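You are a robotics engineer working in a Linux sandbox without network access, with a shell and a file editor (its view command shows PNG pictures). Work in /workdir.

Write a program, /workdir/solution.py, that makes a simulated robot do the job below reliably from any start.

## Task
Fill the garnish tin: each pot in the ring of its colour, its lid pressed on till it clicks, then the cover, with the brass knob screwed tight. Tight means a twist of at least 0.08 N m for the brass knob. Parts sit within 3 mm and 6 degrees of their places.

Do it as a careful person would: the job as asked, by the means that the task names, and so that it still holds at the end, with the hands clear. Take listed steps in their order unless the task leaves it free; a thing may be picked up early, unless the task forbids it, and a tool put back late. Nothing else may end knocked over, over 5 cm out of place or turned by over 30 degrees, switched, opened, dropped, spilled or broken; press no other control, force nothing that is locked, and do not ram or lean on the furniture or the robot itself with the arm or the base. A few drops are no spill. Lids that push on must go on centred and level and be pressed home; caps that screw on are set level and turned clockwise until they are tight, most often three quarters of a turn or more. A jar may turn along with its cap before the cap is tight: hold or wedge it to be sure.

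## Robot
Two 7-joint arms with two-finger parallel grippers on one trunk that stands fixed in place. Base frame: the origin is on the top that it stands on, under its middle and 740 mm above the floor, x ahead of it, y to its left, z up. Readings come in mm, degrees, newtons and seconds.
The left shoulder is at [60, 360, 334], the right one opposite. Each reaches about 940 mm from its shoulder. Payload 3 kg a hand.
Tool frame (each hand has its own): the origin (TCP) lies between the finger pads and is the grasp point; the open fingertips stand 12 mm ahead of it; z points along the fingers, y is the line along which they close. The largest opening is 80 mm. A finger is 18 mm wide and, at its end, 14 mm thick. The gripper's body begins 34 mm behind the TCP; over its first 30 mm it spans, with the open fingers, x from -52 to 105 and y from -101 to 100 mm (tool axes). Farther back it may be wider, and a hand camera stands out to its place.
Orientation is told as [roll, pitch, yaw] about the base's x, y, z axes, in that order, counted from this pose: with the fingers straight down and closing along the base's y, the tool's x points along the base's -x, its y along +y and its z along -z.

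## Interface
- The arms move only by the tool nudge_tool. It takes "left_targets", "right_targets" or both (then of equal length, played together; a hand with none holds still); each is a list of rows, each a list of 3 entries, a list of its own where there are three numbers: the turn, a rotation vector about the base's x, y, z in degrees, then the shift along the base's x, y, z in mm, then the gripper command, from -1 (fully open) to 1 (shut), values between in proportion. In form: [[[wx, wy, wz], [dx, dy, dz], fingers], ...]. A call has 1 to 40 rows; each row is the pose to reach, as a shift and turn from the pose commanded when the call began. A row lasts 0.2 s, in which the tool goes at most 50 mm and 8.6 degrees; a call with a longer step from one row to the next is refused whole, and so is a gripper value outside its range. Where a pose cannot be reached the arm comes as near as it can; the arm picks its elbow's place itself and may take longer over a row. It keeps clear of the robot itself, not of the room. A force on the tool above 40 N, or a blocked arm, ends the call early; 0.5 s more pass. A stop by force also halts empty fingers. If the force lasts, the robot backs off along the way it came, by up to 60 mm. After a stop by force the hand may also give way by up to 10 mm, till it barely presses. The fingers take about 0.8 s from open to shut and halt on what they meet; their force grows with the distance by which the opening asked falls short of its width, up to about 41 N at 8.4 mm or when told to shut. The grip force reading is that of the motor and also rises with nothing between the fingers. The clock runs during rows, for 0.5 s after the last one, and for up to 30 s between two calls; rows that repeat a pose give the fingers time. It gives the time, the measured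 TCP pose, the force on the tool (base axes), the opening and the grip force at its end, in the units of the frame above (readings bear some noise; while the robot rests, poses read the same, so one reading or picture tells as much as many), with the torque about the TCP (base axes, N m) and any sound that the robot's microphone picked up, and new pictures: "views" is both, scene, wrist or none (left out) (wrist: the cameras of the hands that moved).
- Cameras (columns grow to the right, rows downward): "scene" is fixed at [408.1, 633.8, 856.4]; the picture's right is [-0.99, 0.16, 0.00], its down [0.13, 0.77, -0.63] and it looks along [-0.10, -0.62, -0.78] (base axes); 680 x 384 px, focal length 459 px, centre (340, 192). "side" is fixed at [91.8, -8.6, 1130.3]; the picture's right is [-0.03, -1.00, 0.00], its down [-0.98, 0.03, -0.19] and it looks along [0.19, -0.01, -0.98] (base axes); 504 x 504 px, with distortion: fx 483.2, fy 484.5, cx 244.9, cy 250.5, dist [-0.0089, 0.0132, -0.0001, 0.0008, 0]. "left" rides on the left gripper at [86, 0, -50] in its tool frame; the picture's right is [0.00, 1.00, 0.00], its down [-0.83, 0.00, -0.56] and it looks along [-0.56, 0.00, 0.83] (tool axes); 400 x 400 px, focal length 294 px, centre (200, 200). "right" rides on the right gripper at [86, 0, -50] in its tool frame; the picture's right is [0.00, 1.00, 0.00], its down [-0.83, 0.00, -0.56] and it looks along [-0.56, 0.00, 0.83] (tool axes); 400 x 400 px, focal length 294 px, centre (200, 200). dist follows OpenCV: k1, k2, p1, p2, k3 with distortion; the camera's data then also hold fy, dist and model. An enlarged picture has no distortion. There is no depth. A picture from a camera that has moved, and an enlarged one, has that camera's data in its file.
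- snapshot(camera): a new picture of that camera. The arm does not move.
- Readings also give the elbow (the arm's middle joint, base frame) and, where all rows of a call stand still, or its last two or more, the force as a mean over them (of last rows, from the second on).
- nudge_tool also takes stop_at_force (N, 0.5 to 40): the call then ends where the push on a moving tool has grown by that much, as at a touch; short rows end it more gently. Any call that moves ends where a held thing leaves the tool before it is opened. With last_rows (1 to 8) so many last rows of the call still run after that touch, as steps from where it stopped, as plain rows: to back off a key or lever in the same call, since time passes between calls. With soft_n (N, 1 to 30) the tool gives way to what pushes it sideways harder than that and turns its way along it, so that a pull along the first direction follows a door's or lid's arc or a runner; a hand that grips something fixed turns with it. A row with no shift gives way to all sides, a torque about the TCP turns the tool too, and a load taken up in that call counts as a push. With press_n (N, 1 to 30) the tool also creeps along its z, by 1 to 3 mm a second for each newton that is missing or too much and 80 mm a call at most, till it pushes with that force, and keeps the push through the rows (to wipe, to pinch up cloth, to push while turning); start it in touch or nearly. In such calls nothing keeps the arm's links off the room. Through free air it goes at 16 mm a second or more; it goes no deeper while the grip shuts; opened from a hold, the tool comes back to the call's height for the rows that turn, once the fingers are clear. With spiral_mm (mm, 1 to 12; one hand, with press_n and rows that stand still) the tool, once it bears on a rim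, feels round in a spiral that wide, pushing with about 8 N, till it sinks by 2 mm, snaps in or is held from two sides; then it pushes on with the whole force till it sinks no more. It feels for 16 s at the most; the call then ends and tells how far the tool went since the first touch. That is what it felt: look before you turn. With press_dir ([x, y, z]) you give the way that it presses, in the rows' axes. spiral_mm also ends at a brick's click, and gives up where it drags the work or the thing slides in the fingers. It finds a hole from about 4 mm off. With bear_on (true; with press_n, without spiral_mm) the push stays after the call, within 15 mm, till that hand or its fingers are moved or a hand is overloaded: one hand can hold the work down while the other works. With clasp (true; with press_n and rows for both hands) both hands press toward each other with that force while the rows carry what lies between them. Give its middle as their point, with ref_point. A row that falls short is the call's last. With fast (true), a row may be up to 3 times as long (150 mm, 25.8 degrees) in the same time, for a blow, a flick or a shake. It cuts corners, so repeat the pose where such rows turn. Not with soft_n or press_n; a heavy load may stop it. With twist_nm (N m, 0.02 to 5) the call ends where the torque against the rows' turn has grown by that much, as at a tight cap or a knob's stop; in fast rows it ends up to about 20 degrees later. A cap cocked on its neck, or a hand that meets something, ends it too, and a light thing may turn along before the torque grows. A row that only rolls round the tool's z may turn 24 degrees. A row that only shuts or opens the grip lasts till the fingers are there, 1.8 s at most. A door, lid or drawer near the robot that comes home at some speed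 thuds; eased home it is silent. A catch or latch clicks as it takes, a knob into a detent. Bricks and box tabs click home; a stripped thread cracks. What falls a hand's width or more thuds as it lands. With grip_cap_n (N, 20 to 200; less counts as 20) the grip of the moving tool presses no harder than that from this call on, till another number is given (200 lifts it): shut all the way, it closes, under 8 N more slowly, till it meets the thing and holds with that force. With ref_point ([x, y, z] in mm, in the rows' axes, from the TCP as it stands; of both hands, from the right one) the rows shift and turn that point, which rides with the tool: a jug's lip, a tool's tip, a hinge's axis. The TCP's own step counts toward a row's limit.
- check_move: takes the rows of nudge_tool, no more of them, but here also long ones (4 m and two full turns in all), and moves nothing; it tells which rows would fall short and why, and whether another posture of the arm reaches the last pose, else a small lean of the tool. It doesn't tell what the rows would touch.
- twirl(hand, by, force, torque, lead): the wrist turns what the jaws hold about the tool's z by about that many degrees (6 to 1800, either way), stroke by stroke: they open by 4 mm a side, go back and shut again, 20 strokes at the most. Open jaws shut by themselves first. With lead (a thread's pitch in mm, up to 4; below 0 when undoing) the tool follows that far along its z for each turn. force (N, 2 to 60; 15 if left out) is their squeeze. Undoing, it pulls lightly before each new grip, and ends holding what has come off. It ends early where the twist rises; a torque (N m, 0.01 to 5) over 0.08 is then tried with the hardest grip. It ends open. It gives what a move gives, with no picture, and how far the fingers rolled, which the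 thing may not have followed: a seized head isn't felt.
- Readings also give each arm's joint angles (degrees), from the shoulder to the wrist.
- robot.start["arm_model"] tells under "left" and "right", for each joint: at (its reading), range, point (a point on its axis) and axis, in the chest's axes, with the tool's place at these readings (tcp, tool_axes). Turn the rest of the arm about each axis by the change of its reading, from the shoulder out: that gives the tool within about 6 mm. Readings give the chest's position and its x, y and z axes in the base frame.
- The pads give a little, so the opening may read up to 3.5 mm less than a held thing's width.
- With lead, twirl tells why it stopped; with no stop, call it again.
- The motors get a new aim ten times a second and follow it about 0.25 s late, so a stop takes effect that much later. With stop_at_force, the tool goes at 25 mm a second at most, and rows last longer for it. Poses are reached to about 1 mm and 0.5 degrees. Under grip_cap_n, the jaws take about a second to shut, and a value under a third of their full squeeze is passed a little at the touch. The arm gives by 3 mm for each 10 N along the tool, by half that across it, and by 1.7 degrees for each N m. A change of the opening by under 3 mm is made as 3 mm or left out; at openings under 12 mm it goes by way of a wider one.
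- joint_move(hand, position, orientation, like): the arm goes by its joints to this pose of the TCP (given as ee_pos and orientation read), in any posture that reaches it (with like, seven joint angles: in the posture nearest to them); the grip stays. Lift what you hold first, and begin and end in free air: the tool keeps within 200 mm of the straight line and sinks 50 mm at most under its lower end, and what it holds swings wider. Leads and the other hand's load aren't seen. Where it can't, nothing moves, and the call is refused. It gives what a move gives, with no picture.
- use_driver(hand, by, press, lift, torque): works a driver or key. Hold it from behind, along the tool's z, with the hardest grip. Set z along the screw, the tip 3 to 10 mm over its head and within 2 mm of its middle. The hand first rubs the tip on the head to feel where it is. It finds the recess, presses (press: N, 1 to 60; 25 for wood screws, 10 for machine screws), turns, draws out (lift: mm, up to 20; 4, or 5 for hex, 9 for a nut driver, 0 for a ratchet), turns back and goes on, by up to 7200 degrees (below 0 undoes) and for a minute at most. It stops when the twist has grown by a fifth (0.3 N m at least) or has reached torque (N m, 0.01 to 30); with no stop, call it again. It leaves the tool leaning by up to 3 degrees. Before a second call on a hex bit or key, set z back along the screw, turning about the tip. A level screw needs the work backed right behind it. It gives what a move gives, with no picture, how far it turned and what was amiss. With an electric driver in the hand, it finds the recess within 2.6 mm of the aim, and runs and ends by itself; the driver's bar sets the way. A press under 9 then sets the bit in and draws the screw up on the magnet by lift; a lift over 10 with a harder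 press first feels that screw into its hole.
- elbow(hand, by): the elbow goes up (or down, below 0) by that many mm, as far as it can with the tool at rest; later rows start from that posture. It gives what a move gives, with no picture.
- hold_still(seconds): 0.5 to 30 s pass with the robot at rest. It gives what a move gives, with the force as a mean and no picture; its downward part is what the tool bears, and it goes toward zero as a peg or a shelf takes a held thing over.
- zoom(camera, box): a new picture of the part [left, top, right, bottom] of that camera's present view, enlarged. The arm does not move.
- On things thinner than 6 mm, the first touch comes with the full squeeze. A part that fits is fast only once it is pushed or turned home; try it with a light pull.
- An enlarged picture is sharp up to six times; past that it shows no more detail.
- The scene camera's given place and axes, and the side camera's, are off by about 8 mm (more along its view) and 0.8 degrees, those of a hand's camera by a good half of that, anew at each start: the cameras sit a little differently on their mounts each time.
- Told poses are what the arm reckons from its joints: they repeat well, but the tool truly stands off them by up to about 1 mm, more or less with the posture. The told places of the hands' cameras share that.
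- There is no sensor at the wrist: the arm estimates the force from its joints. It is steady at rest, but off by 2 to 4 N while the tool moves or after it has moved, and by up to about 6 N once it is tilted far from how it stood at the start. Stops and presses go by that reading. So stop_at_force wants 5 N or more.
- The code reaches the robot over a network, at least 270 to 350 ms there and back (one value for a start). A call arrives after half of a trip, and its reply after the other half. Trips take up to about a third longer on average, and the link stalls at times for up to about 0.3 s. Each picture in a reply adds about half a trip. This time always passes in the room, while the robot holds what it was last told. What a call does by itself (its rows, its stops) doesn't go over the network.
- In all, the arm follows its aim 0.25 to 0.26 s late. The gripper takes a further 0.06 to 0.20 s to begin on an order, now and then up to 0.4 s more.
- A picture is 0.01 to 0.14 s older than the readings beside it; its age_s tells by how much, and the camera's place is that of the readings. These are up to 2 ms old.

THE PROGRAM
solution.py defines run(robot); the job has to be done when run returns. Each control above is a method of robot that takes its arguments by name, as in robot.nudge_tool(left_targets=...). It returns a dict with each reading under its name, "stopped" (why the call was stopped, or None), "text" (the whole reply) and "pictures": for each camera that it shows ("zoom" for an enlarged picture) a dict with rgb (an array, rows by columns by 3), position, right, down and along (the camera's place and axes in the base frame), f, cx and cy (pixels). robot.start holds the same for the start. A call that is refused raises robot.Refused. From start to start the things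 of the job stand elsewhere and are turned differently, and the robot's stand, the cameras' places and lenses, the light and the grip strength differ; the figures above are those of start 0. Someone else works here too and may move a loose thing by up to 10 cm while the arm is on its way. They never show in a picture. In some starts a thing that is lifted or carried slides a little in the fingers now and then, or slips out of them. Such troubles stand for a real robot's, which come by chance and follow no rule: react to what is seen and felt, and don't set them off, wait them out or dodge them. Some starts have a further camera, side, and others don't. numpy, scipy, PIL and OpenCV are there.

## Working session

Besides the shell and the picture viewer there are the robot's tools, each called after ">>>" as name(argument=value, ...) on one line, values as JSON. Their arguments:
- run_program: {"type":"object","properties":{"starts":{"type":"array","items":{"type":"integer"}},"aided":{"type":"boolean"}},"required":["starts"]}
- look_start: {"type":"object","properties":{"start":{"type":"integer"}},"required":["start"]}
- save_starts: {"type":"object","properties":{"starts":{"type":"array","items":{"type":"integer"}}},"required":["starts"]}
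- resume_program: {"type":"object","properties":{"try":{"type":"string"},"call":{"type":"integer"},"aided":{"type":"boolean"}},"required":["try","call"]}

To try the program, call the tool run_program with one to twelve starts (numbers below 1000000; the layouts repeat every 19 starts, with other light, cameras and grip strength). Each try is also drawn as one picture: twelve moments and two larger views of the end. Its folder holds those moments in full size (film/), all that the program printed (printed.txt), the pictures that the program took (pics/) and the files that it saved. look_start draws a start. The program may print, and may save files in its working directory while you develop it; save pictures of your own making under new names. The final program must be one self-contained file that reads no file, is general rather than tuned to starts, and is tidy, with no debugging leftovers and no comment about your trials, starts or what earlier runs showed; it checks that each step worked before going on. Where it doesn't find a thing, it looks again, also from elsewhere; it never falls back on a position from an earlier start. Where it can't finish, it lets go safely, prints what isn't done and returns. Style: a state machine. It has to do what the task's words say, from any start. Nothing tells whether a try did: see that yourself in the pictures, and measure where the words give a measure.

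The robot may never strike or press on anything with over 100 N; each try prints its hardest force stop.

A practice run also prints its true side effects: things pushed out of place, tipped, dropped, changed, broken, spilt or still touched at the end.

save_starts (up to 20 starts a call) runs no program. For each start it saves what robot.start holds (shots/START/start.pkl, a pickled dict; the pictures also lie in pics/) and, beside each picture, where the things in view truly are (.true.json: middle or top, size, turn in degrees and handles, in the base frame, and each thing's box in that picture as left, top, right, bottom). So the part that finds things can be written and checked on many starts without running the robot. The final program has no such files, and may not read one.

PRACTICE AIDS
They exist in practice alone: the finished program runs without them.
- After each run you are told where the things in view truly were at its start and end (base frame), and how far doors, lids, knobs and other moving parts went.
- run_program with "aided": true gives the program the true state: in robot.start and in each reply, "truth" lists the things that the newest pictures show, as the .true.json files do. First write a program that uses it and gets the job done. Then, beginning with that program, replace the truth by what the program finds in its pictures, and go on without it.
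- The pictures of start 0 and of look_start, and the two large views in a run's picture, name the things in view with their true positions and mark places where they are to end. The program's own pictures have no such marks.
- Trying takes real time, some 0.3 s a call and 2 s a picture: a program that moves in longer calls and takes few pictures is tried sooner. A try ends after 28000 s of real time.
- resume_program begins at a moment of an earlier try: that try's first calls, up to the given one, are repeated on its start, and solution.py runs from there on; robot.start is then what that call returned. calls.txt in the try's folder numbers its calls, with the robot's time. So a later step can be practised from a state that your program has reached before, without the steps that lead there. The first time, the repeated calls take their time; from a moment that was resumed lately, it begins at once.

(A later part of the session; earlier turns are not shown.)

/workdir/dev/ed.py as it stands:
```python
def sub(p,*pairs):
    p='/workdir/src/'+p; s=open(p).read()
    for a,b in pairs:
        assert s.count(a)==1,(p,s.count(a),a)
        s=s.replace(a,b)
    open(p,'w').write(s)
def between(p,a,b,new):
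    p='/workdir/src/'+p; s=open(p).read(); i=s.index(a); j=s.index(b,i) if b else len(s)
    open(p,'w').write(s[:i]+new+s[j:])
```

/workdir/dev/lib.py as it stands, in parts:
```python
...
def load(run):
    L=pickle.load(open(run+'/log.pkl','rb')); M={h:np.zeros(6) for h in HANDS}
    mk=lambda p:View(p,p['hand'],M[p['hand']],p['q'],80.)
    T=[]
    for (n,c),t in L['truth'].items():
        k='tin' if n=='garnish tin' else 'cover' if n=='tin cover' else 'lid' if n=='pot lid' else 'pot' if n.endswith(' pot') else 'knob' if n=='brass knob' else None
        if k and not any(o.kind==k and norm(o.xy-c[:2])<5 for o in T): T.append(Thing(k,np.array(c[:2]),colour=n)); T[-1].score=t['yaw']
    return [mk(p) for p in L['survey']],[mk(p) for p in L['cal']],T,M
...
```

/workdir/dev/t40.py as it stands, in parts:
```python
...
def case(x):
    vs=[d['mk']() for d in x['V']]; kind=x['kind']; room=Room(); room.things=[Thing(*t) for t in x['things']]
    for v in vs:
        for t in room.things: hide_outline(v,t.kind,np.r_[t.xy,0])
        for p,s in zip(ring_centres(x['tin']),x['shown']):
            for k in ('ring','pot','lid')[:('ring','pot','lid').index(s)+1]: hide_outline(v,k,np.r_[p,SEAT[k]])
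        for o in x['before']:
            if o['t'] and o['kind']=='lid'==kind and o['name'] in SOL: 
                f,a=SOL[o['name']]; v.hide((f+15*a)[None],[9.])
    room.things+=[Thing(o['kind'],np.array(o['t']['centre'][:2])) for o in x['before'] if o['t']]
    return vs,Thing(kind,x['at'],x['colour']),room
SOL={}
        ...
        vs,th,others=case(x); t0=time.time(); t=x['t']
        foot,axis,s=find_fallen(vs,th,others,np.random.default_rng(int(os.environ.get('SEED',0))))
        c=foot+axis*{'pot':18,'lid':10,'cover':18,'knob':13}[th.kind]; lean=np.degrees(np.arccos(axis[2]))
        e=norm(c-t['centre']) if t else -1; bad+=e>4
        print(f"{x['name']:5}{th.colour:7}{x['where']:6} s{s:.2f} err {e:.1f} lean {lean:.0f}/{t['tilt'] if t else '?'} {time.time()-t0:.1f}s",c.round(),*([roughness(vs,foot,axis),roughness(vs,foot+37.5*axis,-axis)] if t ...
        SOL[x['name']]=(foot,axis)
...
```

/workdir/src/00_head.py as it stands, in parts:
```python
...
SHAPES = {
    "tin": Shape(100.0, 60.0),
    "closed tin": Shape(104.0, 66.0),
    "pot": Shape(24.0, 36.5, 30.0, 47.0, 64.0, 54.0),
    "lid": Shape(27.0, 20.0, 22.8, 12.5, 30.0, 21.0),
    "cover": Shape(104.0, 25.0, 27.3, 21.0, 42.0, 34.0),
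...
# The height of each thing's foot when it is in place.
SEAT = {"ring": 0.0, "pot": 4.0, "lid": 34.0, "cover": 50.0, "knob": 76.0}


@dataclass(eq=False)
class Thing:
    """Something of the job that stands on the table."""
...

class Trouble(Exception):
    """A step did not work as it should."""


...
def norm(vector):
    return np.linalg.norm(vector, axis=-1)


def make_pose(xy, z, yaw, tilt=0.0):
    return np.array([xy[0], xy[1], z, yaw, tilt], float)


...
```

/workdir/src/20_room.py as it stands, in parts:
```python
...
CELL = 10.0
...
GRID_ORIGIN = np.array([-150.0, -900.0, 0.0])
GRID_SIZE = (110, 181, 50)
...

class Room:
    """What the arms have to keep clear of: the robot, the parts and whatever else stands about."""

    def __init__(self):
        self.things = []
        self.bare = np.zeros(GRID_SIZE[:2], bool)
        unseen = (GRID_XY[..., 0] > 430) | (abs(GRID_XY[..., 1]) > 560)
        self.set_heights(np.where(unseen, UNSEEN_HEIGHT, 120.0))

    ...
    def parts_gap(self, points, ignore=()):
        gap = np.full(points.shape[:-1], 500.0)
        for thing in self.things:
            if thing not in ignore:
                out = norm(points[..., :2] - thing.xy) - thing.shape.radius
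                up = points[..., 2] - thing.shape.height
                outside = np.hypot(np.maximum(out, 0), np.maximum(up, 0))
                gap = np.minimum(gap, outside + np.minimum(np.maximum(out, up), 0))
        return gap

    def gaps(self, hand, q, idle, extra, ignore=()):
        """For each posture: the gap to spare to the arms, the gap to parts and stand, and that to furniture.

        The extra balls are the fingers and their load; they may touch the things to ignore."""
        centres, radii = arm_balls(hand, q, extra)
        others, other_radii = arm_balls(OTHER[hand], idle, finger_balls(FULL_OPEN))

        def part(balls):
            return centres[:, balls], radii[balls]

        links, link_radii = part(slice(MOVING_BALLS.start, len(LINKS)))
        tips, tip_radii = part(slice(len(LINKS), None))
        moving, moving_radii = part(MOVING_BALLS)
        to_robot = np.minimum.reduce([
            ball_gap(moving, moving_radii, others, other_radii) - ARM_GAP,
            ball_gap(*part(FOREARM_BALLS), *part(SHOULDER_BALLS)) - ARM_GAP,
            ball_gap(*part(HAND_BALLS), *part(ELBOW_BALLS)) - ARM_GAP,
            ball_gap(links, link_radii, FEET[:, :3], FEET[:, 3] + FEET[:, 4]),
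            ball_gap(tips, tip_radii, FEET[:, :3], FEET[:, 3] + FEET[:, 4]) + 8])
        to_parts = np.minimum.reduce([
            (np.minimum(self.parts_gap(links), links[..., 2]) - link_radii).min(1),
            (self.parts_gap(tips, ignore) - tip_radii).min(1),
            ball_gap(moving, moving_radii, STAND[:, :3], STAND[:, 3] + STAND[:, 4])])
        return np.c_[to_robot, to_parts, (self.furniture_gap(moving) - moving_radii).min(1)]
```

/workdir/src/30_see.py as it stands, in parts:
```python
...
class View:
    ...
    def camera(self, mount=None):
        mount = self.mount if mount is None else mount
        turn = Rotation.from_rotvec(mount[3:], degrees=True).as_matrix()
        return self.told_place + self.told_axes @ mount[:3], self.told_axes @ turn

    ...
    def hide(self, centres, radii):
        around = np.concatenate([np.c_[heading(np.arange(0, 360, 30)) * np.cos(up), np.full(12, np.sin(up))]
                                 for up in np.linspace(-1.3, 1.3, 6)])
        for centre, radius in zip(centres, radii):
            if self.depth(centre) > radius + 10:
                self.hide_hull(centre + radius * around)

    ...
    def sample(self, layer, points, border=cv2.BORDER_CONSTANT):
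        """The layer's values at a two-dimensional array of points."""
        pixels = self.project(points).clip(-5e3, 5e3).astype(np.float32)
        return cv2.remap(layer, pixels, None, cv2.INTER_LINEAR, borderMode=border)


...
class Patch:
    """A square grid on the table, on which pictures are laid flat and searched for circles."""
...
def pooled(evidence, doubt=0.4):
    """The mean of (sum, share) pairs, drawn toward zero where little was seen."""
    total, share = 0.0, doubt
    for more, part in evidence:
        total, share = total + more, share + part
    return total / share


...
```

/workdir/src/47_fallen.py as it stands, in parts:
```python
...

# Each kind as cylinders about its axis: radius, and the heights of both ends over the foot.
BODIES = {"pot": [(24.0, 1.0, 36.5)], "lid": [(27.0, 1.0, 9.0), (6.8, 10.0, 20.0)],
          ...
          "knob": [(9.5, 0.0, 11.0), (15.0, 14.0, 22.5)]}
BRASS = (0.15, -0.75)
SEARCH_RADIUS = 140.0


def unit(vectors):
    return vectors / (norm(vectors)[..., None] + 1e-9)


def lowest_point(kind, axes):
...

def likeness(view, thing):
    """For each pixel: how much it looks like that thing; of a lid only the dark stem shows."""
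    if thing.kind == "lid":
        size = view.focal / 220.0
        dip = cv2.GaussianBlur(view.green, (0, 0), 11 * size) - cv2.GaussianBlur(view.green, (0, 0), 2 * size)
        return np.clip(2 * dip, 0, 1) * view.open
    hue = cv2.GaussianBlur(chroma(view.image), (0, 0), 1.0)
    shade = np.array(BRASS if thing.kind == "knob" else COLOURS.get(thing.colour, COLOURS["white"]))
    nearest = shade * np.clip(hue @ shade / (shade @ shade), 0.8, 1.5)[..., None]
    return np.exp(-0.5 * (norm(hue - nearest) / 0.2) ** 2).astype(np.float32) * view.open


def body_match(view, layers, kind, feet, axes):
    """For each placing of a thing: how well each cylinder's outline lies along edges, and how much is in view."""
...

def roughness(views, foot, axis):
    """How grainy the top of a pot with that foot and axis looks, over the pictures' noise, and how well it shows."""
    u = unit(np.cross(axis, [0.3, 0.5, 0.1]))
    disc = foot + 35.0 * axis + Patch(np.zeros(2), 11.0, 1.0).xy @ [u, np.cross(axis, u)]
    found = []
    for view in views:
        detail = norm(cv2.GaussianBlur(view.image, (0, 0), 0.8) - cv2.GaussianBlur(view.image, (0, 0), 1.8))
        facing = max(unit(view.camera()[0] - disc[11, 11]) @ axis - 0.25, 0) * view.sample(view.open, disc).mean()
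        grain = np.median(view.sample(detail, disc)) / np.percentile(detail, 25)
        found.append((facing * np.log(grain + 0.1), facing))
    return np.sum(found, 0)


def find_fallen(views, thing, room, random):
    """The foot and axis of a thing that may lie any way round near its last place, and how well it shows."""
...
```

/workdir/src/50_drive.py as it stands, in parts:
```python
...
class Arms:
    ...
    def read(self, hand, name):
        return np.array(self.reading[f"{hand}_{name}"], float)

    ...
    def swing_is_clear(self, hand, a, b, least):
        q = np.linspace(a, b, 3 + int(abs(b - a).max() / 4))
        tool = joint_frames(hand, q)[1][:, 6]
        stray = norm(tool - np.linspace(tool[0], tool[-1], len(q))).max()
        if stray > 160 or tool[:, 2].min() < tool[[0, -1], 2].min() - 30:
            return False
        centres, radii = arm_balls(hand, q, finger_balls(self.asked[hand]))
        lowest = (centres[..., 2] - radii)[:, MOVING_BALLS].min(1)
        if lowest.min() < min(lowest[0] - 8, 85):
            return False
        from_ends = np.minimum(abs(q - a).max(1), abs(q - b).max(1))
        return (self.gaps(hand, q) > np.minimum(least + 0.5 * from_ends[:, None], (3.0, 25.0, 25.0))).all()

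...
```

```bash
cd /workdir; cp -r src /tmp/src_before_rescue; python3 - <<'E'
exec(open('dev/ed.py').read())
# ---- head
between('00_head.py','''@dataclass(eq=False)
class Thing:''','class Trouble','''# Each part as cylinders about its axis: radius, and the heights of both ends over the foot.
BODIES = {"pot": [(24.0, 1.0, 36.5)], "lid": [(27.0, 1.0, 9.0), (6.8, 10.0, 20.0)],
          "cover": [(104.3, 0.0, 13.5), (88.8, 13.0, 13.0), (11.0, 13.0, 24.3)],
          "knob": [(9.5, 0.0, 11.0), (15.0, 14.0, 22.5)]}
UP = np.array([0.0, 0.0, 1.0])


@dataclass(eq=False)
class Thing:
    """Something of the job, with its middle at xy.

    It stands on the table, unless it has fallen: then `lie` holds its foot and its axis."""
    kind: str
    xy: np.ndarray
    colour: str = ""
    lie: tuple = None

    @property
    def shape(self):
        return SHAPES[self.kind]

    @property
    def placing(self):
        return self.lie or (np.r_[self.xy, 0.0], UP)

    @property
    def top(self):
        return self.lie[0][2] + lowest_point(self.kind, -self.lie[1]) if self.lie else self.shape.height


''')
sub('00_head.py',('"knob": 76.0}\n\n\n#','"knob": 76.0}\n#'),
('''def make_pose(''','''def unit(vector):
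    return vector / (norm(vector)[..., None] + 1e-9)


def lean_of(axis):
    return np.degrees(np.arctan2(norm(axis[..., :2]), axis[..., 2]))


def square_to(axis):
    """Two directions square to the axis and to each other."""
    first = unit(np.cross(axis, np.eye(3)[abs(axis).argmin()]))
    return np.array([first, np.cross(axis, first)])


def lowest_point(kind, axis):
    """How far below its foot a part with that axis reaches."""
    ends = [(radius, z) for radius, *heights in BODIES[kind] for z in heights] + [(0.0, SHAPES[kind].height)]
    return np.max([radius * norm(axis[..., :2]) - z * axis[..., 2] for radius, z in ends], 0)


def make_pose('''))
# ---- room
sub('20_room.py',('''class Room:''','''def corner_gap(out, up):
    """The gap to a body, for points so far outside its wall and above its top."""
    return np.hypot(np.maximum(out, 0), np.maximum(up, 0)) + np.minimum(np.maximum(out, up), 0)


class Room:'''),
('''        self.things = []
        self.bare = np.zeros(GRID_SIZE[:2], bool)
''','''        self.things, self.contents = [], []
        self.bare = self.ever_bare = np.zeros(GRID_SIZE[:2], bool)
'''),
('''                out = norm(points[..., :2] - thing.xy) - thing.shape.radius
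                up = points[..., 2] - thing.shape.height
                outside = np.hypot(np.maximum(out, 0), np.maximum(up, 0))
                gap = np.minimum(gap, outside + np.minimum(np.maximum(out, up), 0))
        return gap
''','''                out = norm(points[..., :2] - thing.xy) - thing.shape.radius
                gap = np.minimum(gap, corner_gap(out, points[..., 2] - thing.top))
        return gap

    def tips_gap(self, points, ignore):
        """The gap of the fingers to the parts; after a fallen part they may reach into the tin."""
        if not any(thing.lie for thing in ignore):
            return self.parts_gap(points, ignore)
        tin = self.things[0]
        wall = corner_gap(abs(norm(points[..., :2] - tin.xy) - 98.5) - 1.5, points[..., 2] - tin.top)
        inside = [corner_gap(norm(points[..., :2] - xy) - radius, points[..., 2] - top)
                  for xy, radius, top in self.contents]
        return np.minimum.reduce([self.parts_gap(points, [tin, *ignore]), wall, *inside]) + 4
'''),
('(self.parts_gap(tips, ignore) - tip_radii)','(self.tips_gap(tips, ignore) - tip_radii)'))
# ---- drive
sub('50_drive.py',('min(lowest[0] - 8, 85)','min(lowest[0] - 8, 80)'))
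# ---- fallen
between('47_fallen.py','# Each kind as cylinders','def likeness','''BRASS = (0.15, -0.75)
# How much of a part's score does not depend on its colour, and how well its outline has to fit.
COLOUR_BLIND = {"pot": 0.3, "lid": 0.8, "cover": 1.0, "knob": 0.3}
LEAST_FIT = {"pot": 0.2, "lid": 0.17, "cover": 0.2, "knob": 0.2}
MOUTH_GRAIN = 0.9


''')
between('47_fallen.py','def roughness',None,'''def grain(views, foot, axis):
    """How rough the top of a pot so placed looks beside the pictures' noise; the garnish is, the bottom is not."""
    middle = foot + 35.0 * axis
    disc = middle + Patch(np.zeros(2), 11.0, 1.0).xy @ square_to(axis)
    evidence = []
    for view in views:
        detail = norm(cv2.GaussianBlur(view.image, (0, 0), 0.8) - cv2.GaussianBlur(view.image, (0, 0), 1.8))
        shown = max(unit(view.camera()[0] - middle) @ axis - 0.25, 0) * view.sample(view.open, disc).mean()
        roughness = np.log(np.median(view.sample(detail, disc)) / np.percentile(detail, 25) + 0.1)
        evidence.append((shown * (roughness - MOUTH_GRAIN), shown))
    return pooled(evidence, 0.1)


class Seeker:
    """Finds a part that may lie any way round, by stirring and sifting a swarm of guesses.

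    A guess is an axis and a heart: the middle of the last of the part's cylinders."""
    ROUNDS = ((3000, 3.0), (2000, 2.5), (1000, 2.0), (600, 1.5), (400, 1.2), (200, 0.9), (100, 0.6), (100, 0.3))

    def __init__(self, views, thing, room):
        self.views, self.kind, self.room = views, thing.kind, room
        radius, low, high = BODIES[thing.kind][-1]
        self.heart = (low + high) / 2
        self.extent = np.hypot(thing.shape.radius, self.heart)
        self.likes = [cv2.GaussianBlur(np.dstack([likeness(view, thing), view.open]), (0, 0), radius / 3)
                      for view in views]
        self.table = ndimage.binary_dilation(room.ever_bare, iterations=2)
        self.random = np.random.default_rng(0)

    def colour(self, hearts):
        return pooled((view.sample(like, hearts.reshape(-1, 100, 3)).reshape(-1, 2).T
                       for view, like in zip(self.views, self.likes)), 1.0)

    def resting_z(self, axes):
        return lowest_point(self.kind, axes) + self.heart * axes[:, 2]

    def perched(self, hearts):
        return self.room.parts_gap(hearts) < self.extent

    def on_table(self, hearts):
        return ndimage.map_coordinates(self.table, ((hearts[:, :2] - GRID_ORIGIN[:2]) / CELL).T, order=0)

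    def fit(self, hearts, axes, blur):
        layers = [cv2.GaussianBlur(view.edges, (0, 0), blur) for view in self.views]
        chunks = np.array_split(np.stack([hearts - self.heart * axes, axes]), 1 + len(axes) // 2000, 1)
        return np.concatenate([
            pooled((body_match(view, layer, self.kind, *chunk) for view, layer in zip(self.views, layers)), 1.5).mean(0)
            for chunk in chunks])

    def score(self, hearts, axes, blur):
        over = hearts[:, 2] - self.resting_z(axes)
        borne = (over > -3) & ((over < 3) | self.perched(hearts)) & self.on_table(hearts)
        return self.fit(hearts, axes, blur) * (COLOUR_BLIND[self.kind] + self.colour(hearts)) * borne

    def first_guesses(self, xy, reach, count=150000):
        hearts = np.r_[xy, 50.0] + self.random.uniform(-1, 1, (5 * count, 3)) * [reach, reach, 45.0]
        weight = (self.colour(hearts) ** 3 + 0.003) * ((hearts[:, 2] < 30) | self.perched(hearts))
        hearts = hearts[self.random.choice(len(hearts), count, p=weight / weight.sum())]
        axes = unit(self.random.normal(0, 1, (count, 3)))
        hearts[:, 2] = np.maximum(hearts[:, 2] * self.perched(hearts), self.resting_z(axes))
        return hearts, axes

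    def find(self, xy, reach):
        """The part's foot and axis, within reach of xy, and how well its outline fits there."""
        hearts, axes = self.first_guesses(xy, reach)
        for keep, blur in self.ROUNDS:
            order = np.argsort(-self.score(hearts, axes, blur))
            niches = np.c_[hearts / (2.5 * blur), axes * 4 / blur].round()[order]
            best = np.resize(order[np.sort(np.unique(niches, axis=0, return_index=True)[1])], keep)
            stir = blur * self.random.normal(0, 1, (2, 16, keep, 3))
            stir[:, 0] = 0.0
            hearts = (hearts[best] + stir[0]).reshape(-1, 3)
            axes = unit(axes[best] + stir[1] / max(BODIES[self.kind][0][0], 15)).reshape(-1, 3)
            axes[-keep:] *= -1
        best = self.score(hearts, axes, 0.3).argmax()
        heart, axis = hearts[best], axes[best]
        fit = self.fit(heart[None], axis[None], 0.3)[0]
        if self.kind == "pot":
            axis = max(axis, -axis, key=lambda way: grain(self.views, heart - self.heart * way, way))
        return heart - self.heart * axis, axis, fit
''')
s=open('dev/t40.py').read()
s=s.replace("foot,axis,s=find_fallen(vs,th,others,np.random.default_rng(int(os.environ.get('SEED',0))))","""K=Seeker(vs,th,others); foot,axis,s=K.find(th.xy,140.); cue=K.colour(np.tile(foot+K.heart*axis,(100,1)))[0]
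        for v in vs: v.hide([foot+axis*SHAPES[th.kind].height/2],[K.extent+2])
        K=Seeker(vs,th,others); f2,a2,s2=K.find(th.xy,140.); cue2=K.colour(np.tile(f2+K.heart*a2,(100,1)))[0]; vs=case(x)[0]""")
s=s.replace("s{s:.2f}","s{s:.2f} c{cue:.2f} | next {s2:.2f} c{cue2:.2f} |").replace("roughness(vs,foot,axis),roughness(vs,foot+37.5*axis,-axis)","np.round([grain(vs,foot,axis),grain(vs,foot+37.5*axis,-axis)],2)")
s=s.replace("room.things=[Thing(*t) for t in x['things']]","room.things=[Thing(*t) for t in x['things']]; room.ever_bare=pickle.load(open(glob.glob(x['run']+'/world*')[0],'rb'))[-1]")
s=s.replace("            if o['t'] and o['kind']=='lid'==kind and o['name'] in SOL: \n                f,a=SOL[o['name']]; v.hide((f+15*a)[None],[9.])","            if o['t'] and o['kind']==kind and o['name'] in SOL: \n                f,a=SOL[o['name']]; v.hide((f+15*a)[None],[9. if kind=='lid' else 24.])")
open('dev/t40.py','w').write(s)
E
export OMP_NUM_THREADS=1 OPENBLAS_NUM_THREADS=1; (OUT=b python3 dev/t40.py lid,knob,cover > /tmp/l.txt 2>&1 &  python3 dev/t40.py pot; wait); cat /tmp/l.txt
```

```text
1.0  blue   tin    s0.29 c0.23 | next 0.19 c0.00 | err 2.2 lean 91/90 6.4s [299. 119.  27.] [0.35 0.08] 
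1.1  purple tin    s0.29 c0.49 | next 0.25 c0.00 | err 1.5 lean 90/90 6.1s [409. 129.  28.] [0.37 0.  ] 
1.2  green  tin    s0.30 c0.28 | next 0.12 c0.53 | err 1.0 lean 88/90 6.3s [476. 129.  24.] [1.17 0.  ] 
1.3  pink   table  s0.42 c0.53 | next 0.20 c0.00 | err 2.1 lean 89/90 6.4s [ 367. -297.   25.] [0.04 0.  ] 
10.0 white  tin    s0.31 c0.73 | next 0.18 c0.56 | err 1.5 lean 90/90 6.4s [352. -67.  27.] [1.18 0.19] 
10.1 purple tin    s0.28 c0.20 | next 0.11 c0.52 | err 1.1 lean 2/0 6.3s [401. -82.  27.] [1.21 0.  ] 
3.0  purple tin    s0.32 c0.60 | next 0.14 c0.54 | err -1.0 lean 177/? 6.5s [340.  85.  21.] [ 0.   -0.68] 
3.1  pink   tin    s0.31 c0.52 | next 0.12 c0.57 | err 1.0 lean 81/81 6.4s [312. 157.  32.] [0.64 0.  ] 
3.2  white  tin    s0.39 c0.68 | next 0.32 c0.10 | err 1.3 lean 0/0 6.4s [296.  41.  29.] [0.77 0.  ] 
3.3  green  table  s0.41 c0.57 | next 0.22 c0.00 | err 2.6 lean 179/180 6.6s [ 413. -205.   16.] [ 0.   -0.67] 
3.4  yellow table  s0.43 c0.34 | next 0.29 c0.00 | err 1.9 lean 89/90 6.5s [ 557. -353.   24.] [0.24 0.  ] 
3.5  blue   table  s0.37 c0.01 | next 0.37 c0.00 | err 3.0 lean 1/0 6.5s [ 601. -282.   15.] [0.9 0. ] 
4.0  pink   tin    s0.29 c0.57 | next 0.12 c0.60 | err 1.9 lean 2/0 6.2s [402. -40.  60.] [0.72 0.  ] 
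4.1  blue   tin    s0.29 c0.00 | next 0.29 c0.01 | err 63.3 lean 3/0 6.4s [402. -40.  56.] [0. 0.] BAD
4.2  purple tin    s0.29 c0.24 | next 0.33 c0.13 | err 1.1 lean 79/78 6.2s [347. -55.  30.] [1.6 0. ] 
4.3  green  table  s0.40 c0.62 | next 0.25 c0.00 | err 2.3 lean 179/180 6.6s [ 308. -367.   17.] [ 0.   -0.57] 
4.4  white  table  s0.48 c0.73 | next 0.17 c0.68 | err 1.1 lean 1/0 6.6s [ 496. -278.   18.] [0.88 0.  ] 
8.0  blue   tin    s0.39 c0.27 | next 0.12 c0.57 | err 1.4 lean 179/180 6.3s [321.  83.  27.] [ 0.   -0.72] 
8.1  pink   tin    s0.35 c0.57 | next 0.36 c0.00 | err 2.0 lean 96/93 6.2s [334.  17.  34.] [ 0.   -0.28] 
8.2  white  tin    s0.25 c0.56 | next 0.11 c0.66 | err 1.4 lean 38/36 6.2s [317.  51.  61.] [0.6 0. ] 
8.3  purple table  s0.44 c0.57 | next 0.22 c0.00 | err 2.0 lean 90/90 6.1s [ 609. -309.   25.] [0.47 0.  ] 
8.4  green  table  s0.36 c0.29 | next 0.21 c0.00 | err 0.8 lean 179/180 6.2s [ 407. -357.   18.] [ 0.   -0.86] 
bad 1
1.4         table  s0.31 c0.65 | next 0.15 c0.57 | err 1.1 lean 0/0 8.9s [116. 123.   9.] 
1.5         table  s0.21 c0.28 | next 0.13 c0.59 | err 1.2 lean 150/152 9.2s [ 173. -132.   13.] 
1.6         table  s0.19 c0.00 | next 0.15 c0.00 | err -1.0 lean 66/? 8.7s [ 377. -283.   33.] 
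10.2        table  s0.27 c0.18 | next 0.13 c0.57 | err 2.4 lean 178/180 8.8s [259. 185.  12.] 
10.3        table  s0.28 c0.39 | next 0.13 c0.61 | err 2.4 lean 42/47 5.4s [ 147. -209.   25.] 
10.4        table  s0.14 c0.07 | next 0.14 c0.05 | err -1.0 lean 44/? 8.6s [ 539. -588.   19.] 
3.6         table  s0.23 c0.21 | next 0.13 c0.33 | err 2.4 lean 178/180 8.7s [ 417. -317.   12.] 
3.7         table  s0.35 c0.60 | next 0.20 c0.43 | err 1.5 lean 16/15 9.2s [ 406. -194.   41.] 
3.8         table  s0.30 c0.47 | next 0.16 c0.36 | err -1.0 lean 175/? 8.9s [ 524. -336.   14.] 
4.5         table  s0.34 c0.30 | next 0.16 c0.48 | err 0.7 lean 2/0 9.0s [264. -93.  10.] 
4.6         table  s0.33 c0.46 | next 0.14 c0.43 | err 2.3 lean 1/0 8.9s [213. 152.   9.] 
4.7         table  s0.33 c0.57 | next 0.14 c0.02 | err -1.0 lean 179/? 8.9s [ 309. -186.   13.] 
5.0         tin    s0.20 c0.44 | next 0.19 c0.35 | err 1.0 lean 0/4 8.2s [ 369. -112.   51.] 
5.1         tin    s0.26 c0.41 | next 0.14 c0.55 | err 0.7 lean 1/0 7.8s [ 317. -119.   70.] 
5.2         tin    s0.22 c0.60 | next 0.15 c0.27 | err 1.7 lean 18/14 8.0s [ 459. -162.   46.] 
5.3         tin    s0.20 c0.26 | next 0.17 c0.33 | err 2.1 lean 22/25 8.4s [ 378. -130.   58.] 
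5.4         tin    s0.34 c0.69 | next 0.13 c0.54 | err 1.4 lean 21/20 12.5s [ 348. -241.   52.] 
5.5         tin    s0.09 c0.45 | next 0.18 c0.00 | err -1.0 lean 134/? 7.9s [405. -64.  30.] 
6.0         tin    s0.15 c0.55 | next 0.19 c0.23 | err 0.7 lean 16/16 8.1s [361.  50.  57.] 
6.1         tin    s0.24 c0.24 | next 0.18 c0.15 | err 0.8 lean 31/29 8.2s [319.  19.  59.] 
6.2         tin    s0.18 c0.35 | next 0.17 c0.38 | err 157.2 lean 123/79 8.1s [549. 105.  22.] BAD
6.3         tin    s0.20 c0.39 | next 0.15 c0.62 | err 76.1 lean 172/28 7.7s [438.  91.  34.] BAD
6.4         tin    s0.31 c0.59 | next 0.14 c0.28 | err 0.9 lean 8/8 11.9s [382.  -6.  73.] 
6.5         tin    s0.21 c0.57 | next 0.21 c0.00 | err -1.0 lean 163/? 8.0s [343. -57.  74.] 
8.5         table  s0.28 c0.65 | next 0.15 c0.34 | err 2.2 lean 1/0 5.5s [271. 293.   8.] 
8.6         table  s0.29 c0.29 | next 0.17 c0.56 | err 2.1 lean 179/180 8.8s [ 262. -111.   12.] 
8.7         table  s0.13 c0.45 | next 0.13 c0.29 | err -1.0 lean 59/? 8.5s [435.  57.  23.] 
9.0         tin    s0.20 c0.62 | next 0.16 c0.37 | err 1.7 lean 30/30 8.0s [389.  49.  54.] 
9.1         tin    s0.16 c0.57 | next 0.13 c0.56 | err 7.5 lean 7/0 7.8s [365. -73.  43.] BAD
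9.2         tin    s0.18 c0.45 | next 0.16 c0.63 | err 74.4 lean 116/180 8.2s [559. 129.  21.] BAD
9.3         tin    s0.15 c0.57 | next 0.15 c0.36 | err 1.4 lean 64/66 7.9s [408. -94.  34.] 
9.4         tin    s0.31 c0.60 | next 0.08 c0.55 | err 1.2 lean 6/6 12.1s [425. -45.  74.] 
9.5         tin    s0.16 c0.49 | next 0.17 c0.00 | err -1.0 lean 56/? 8.0s [482.  95.  17.] 
bad 4
```

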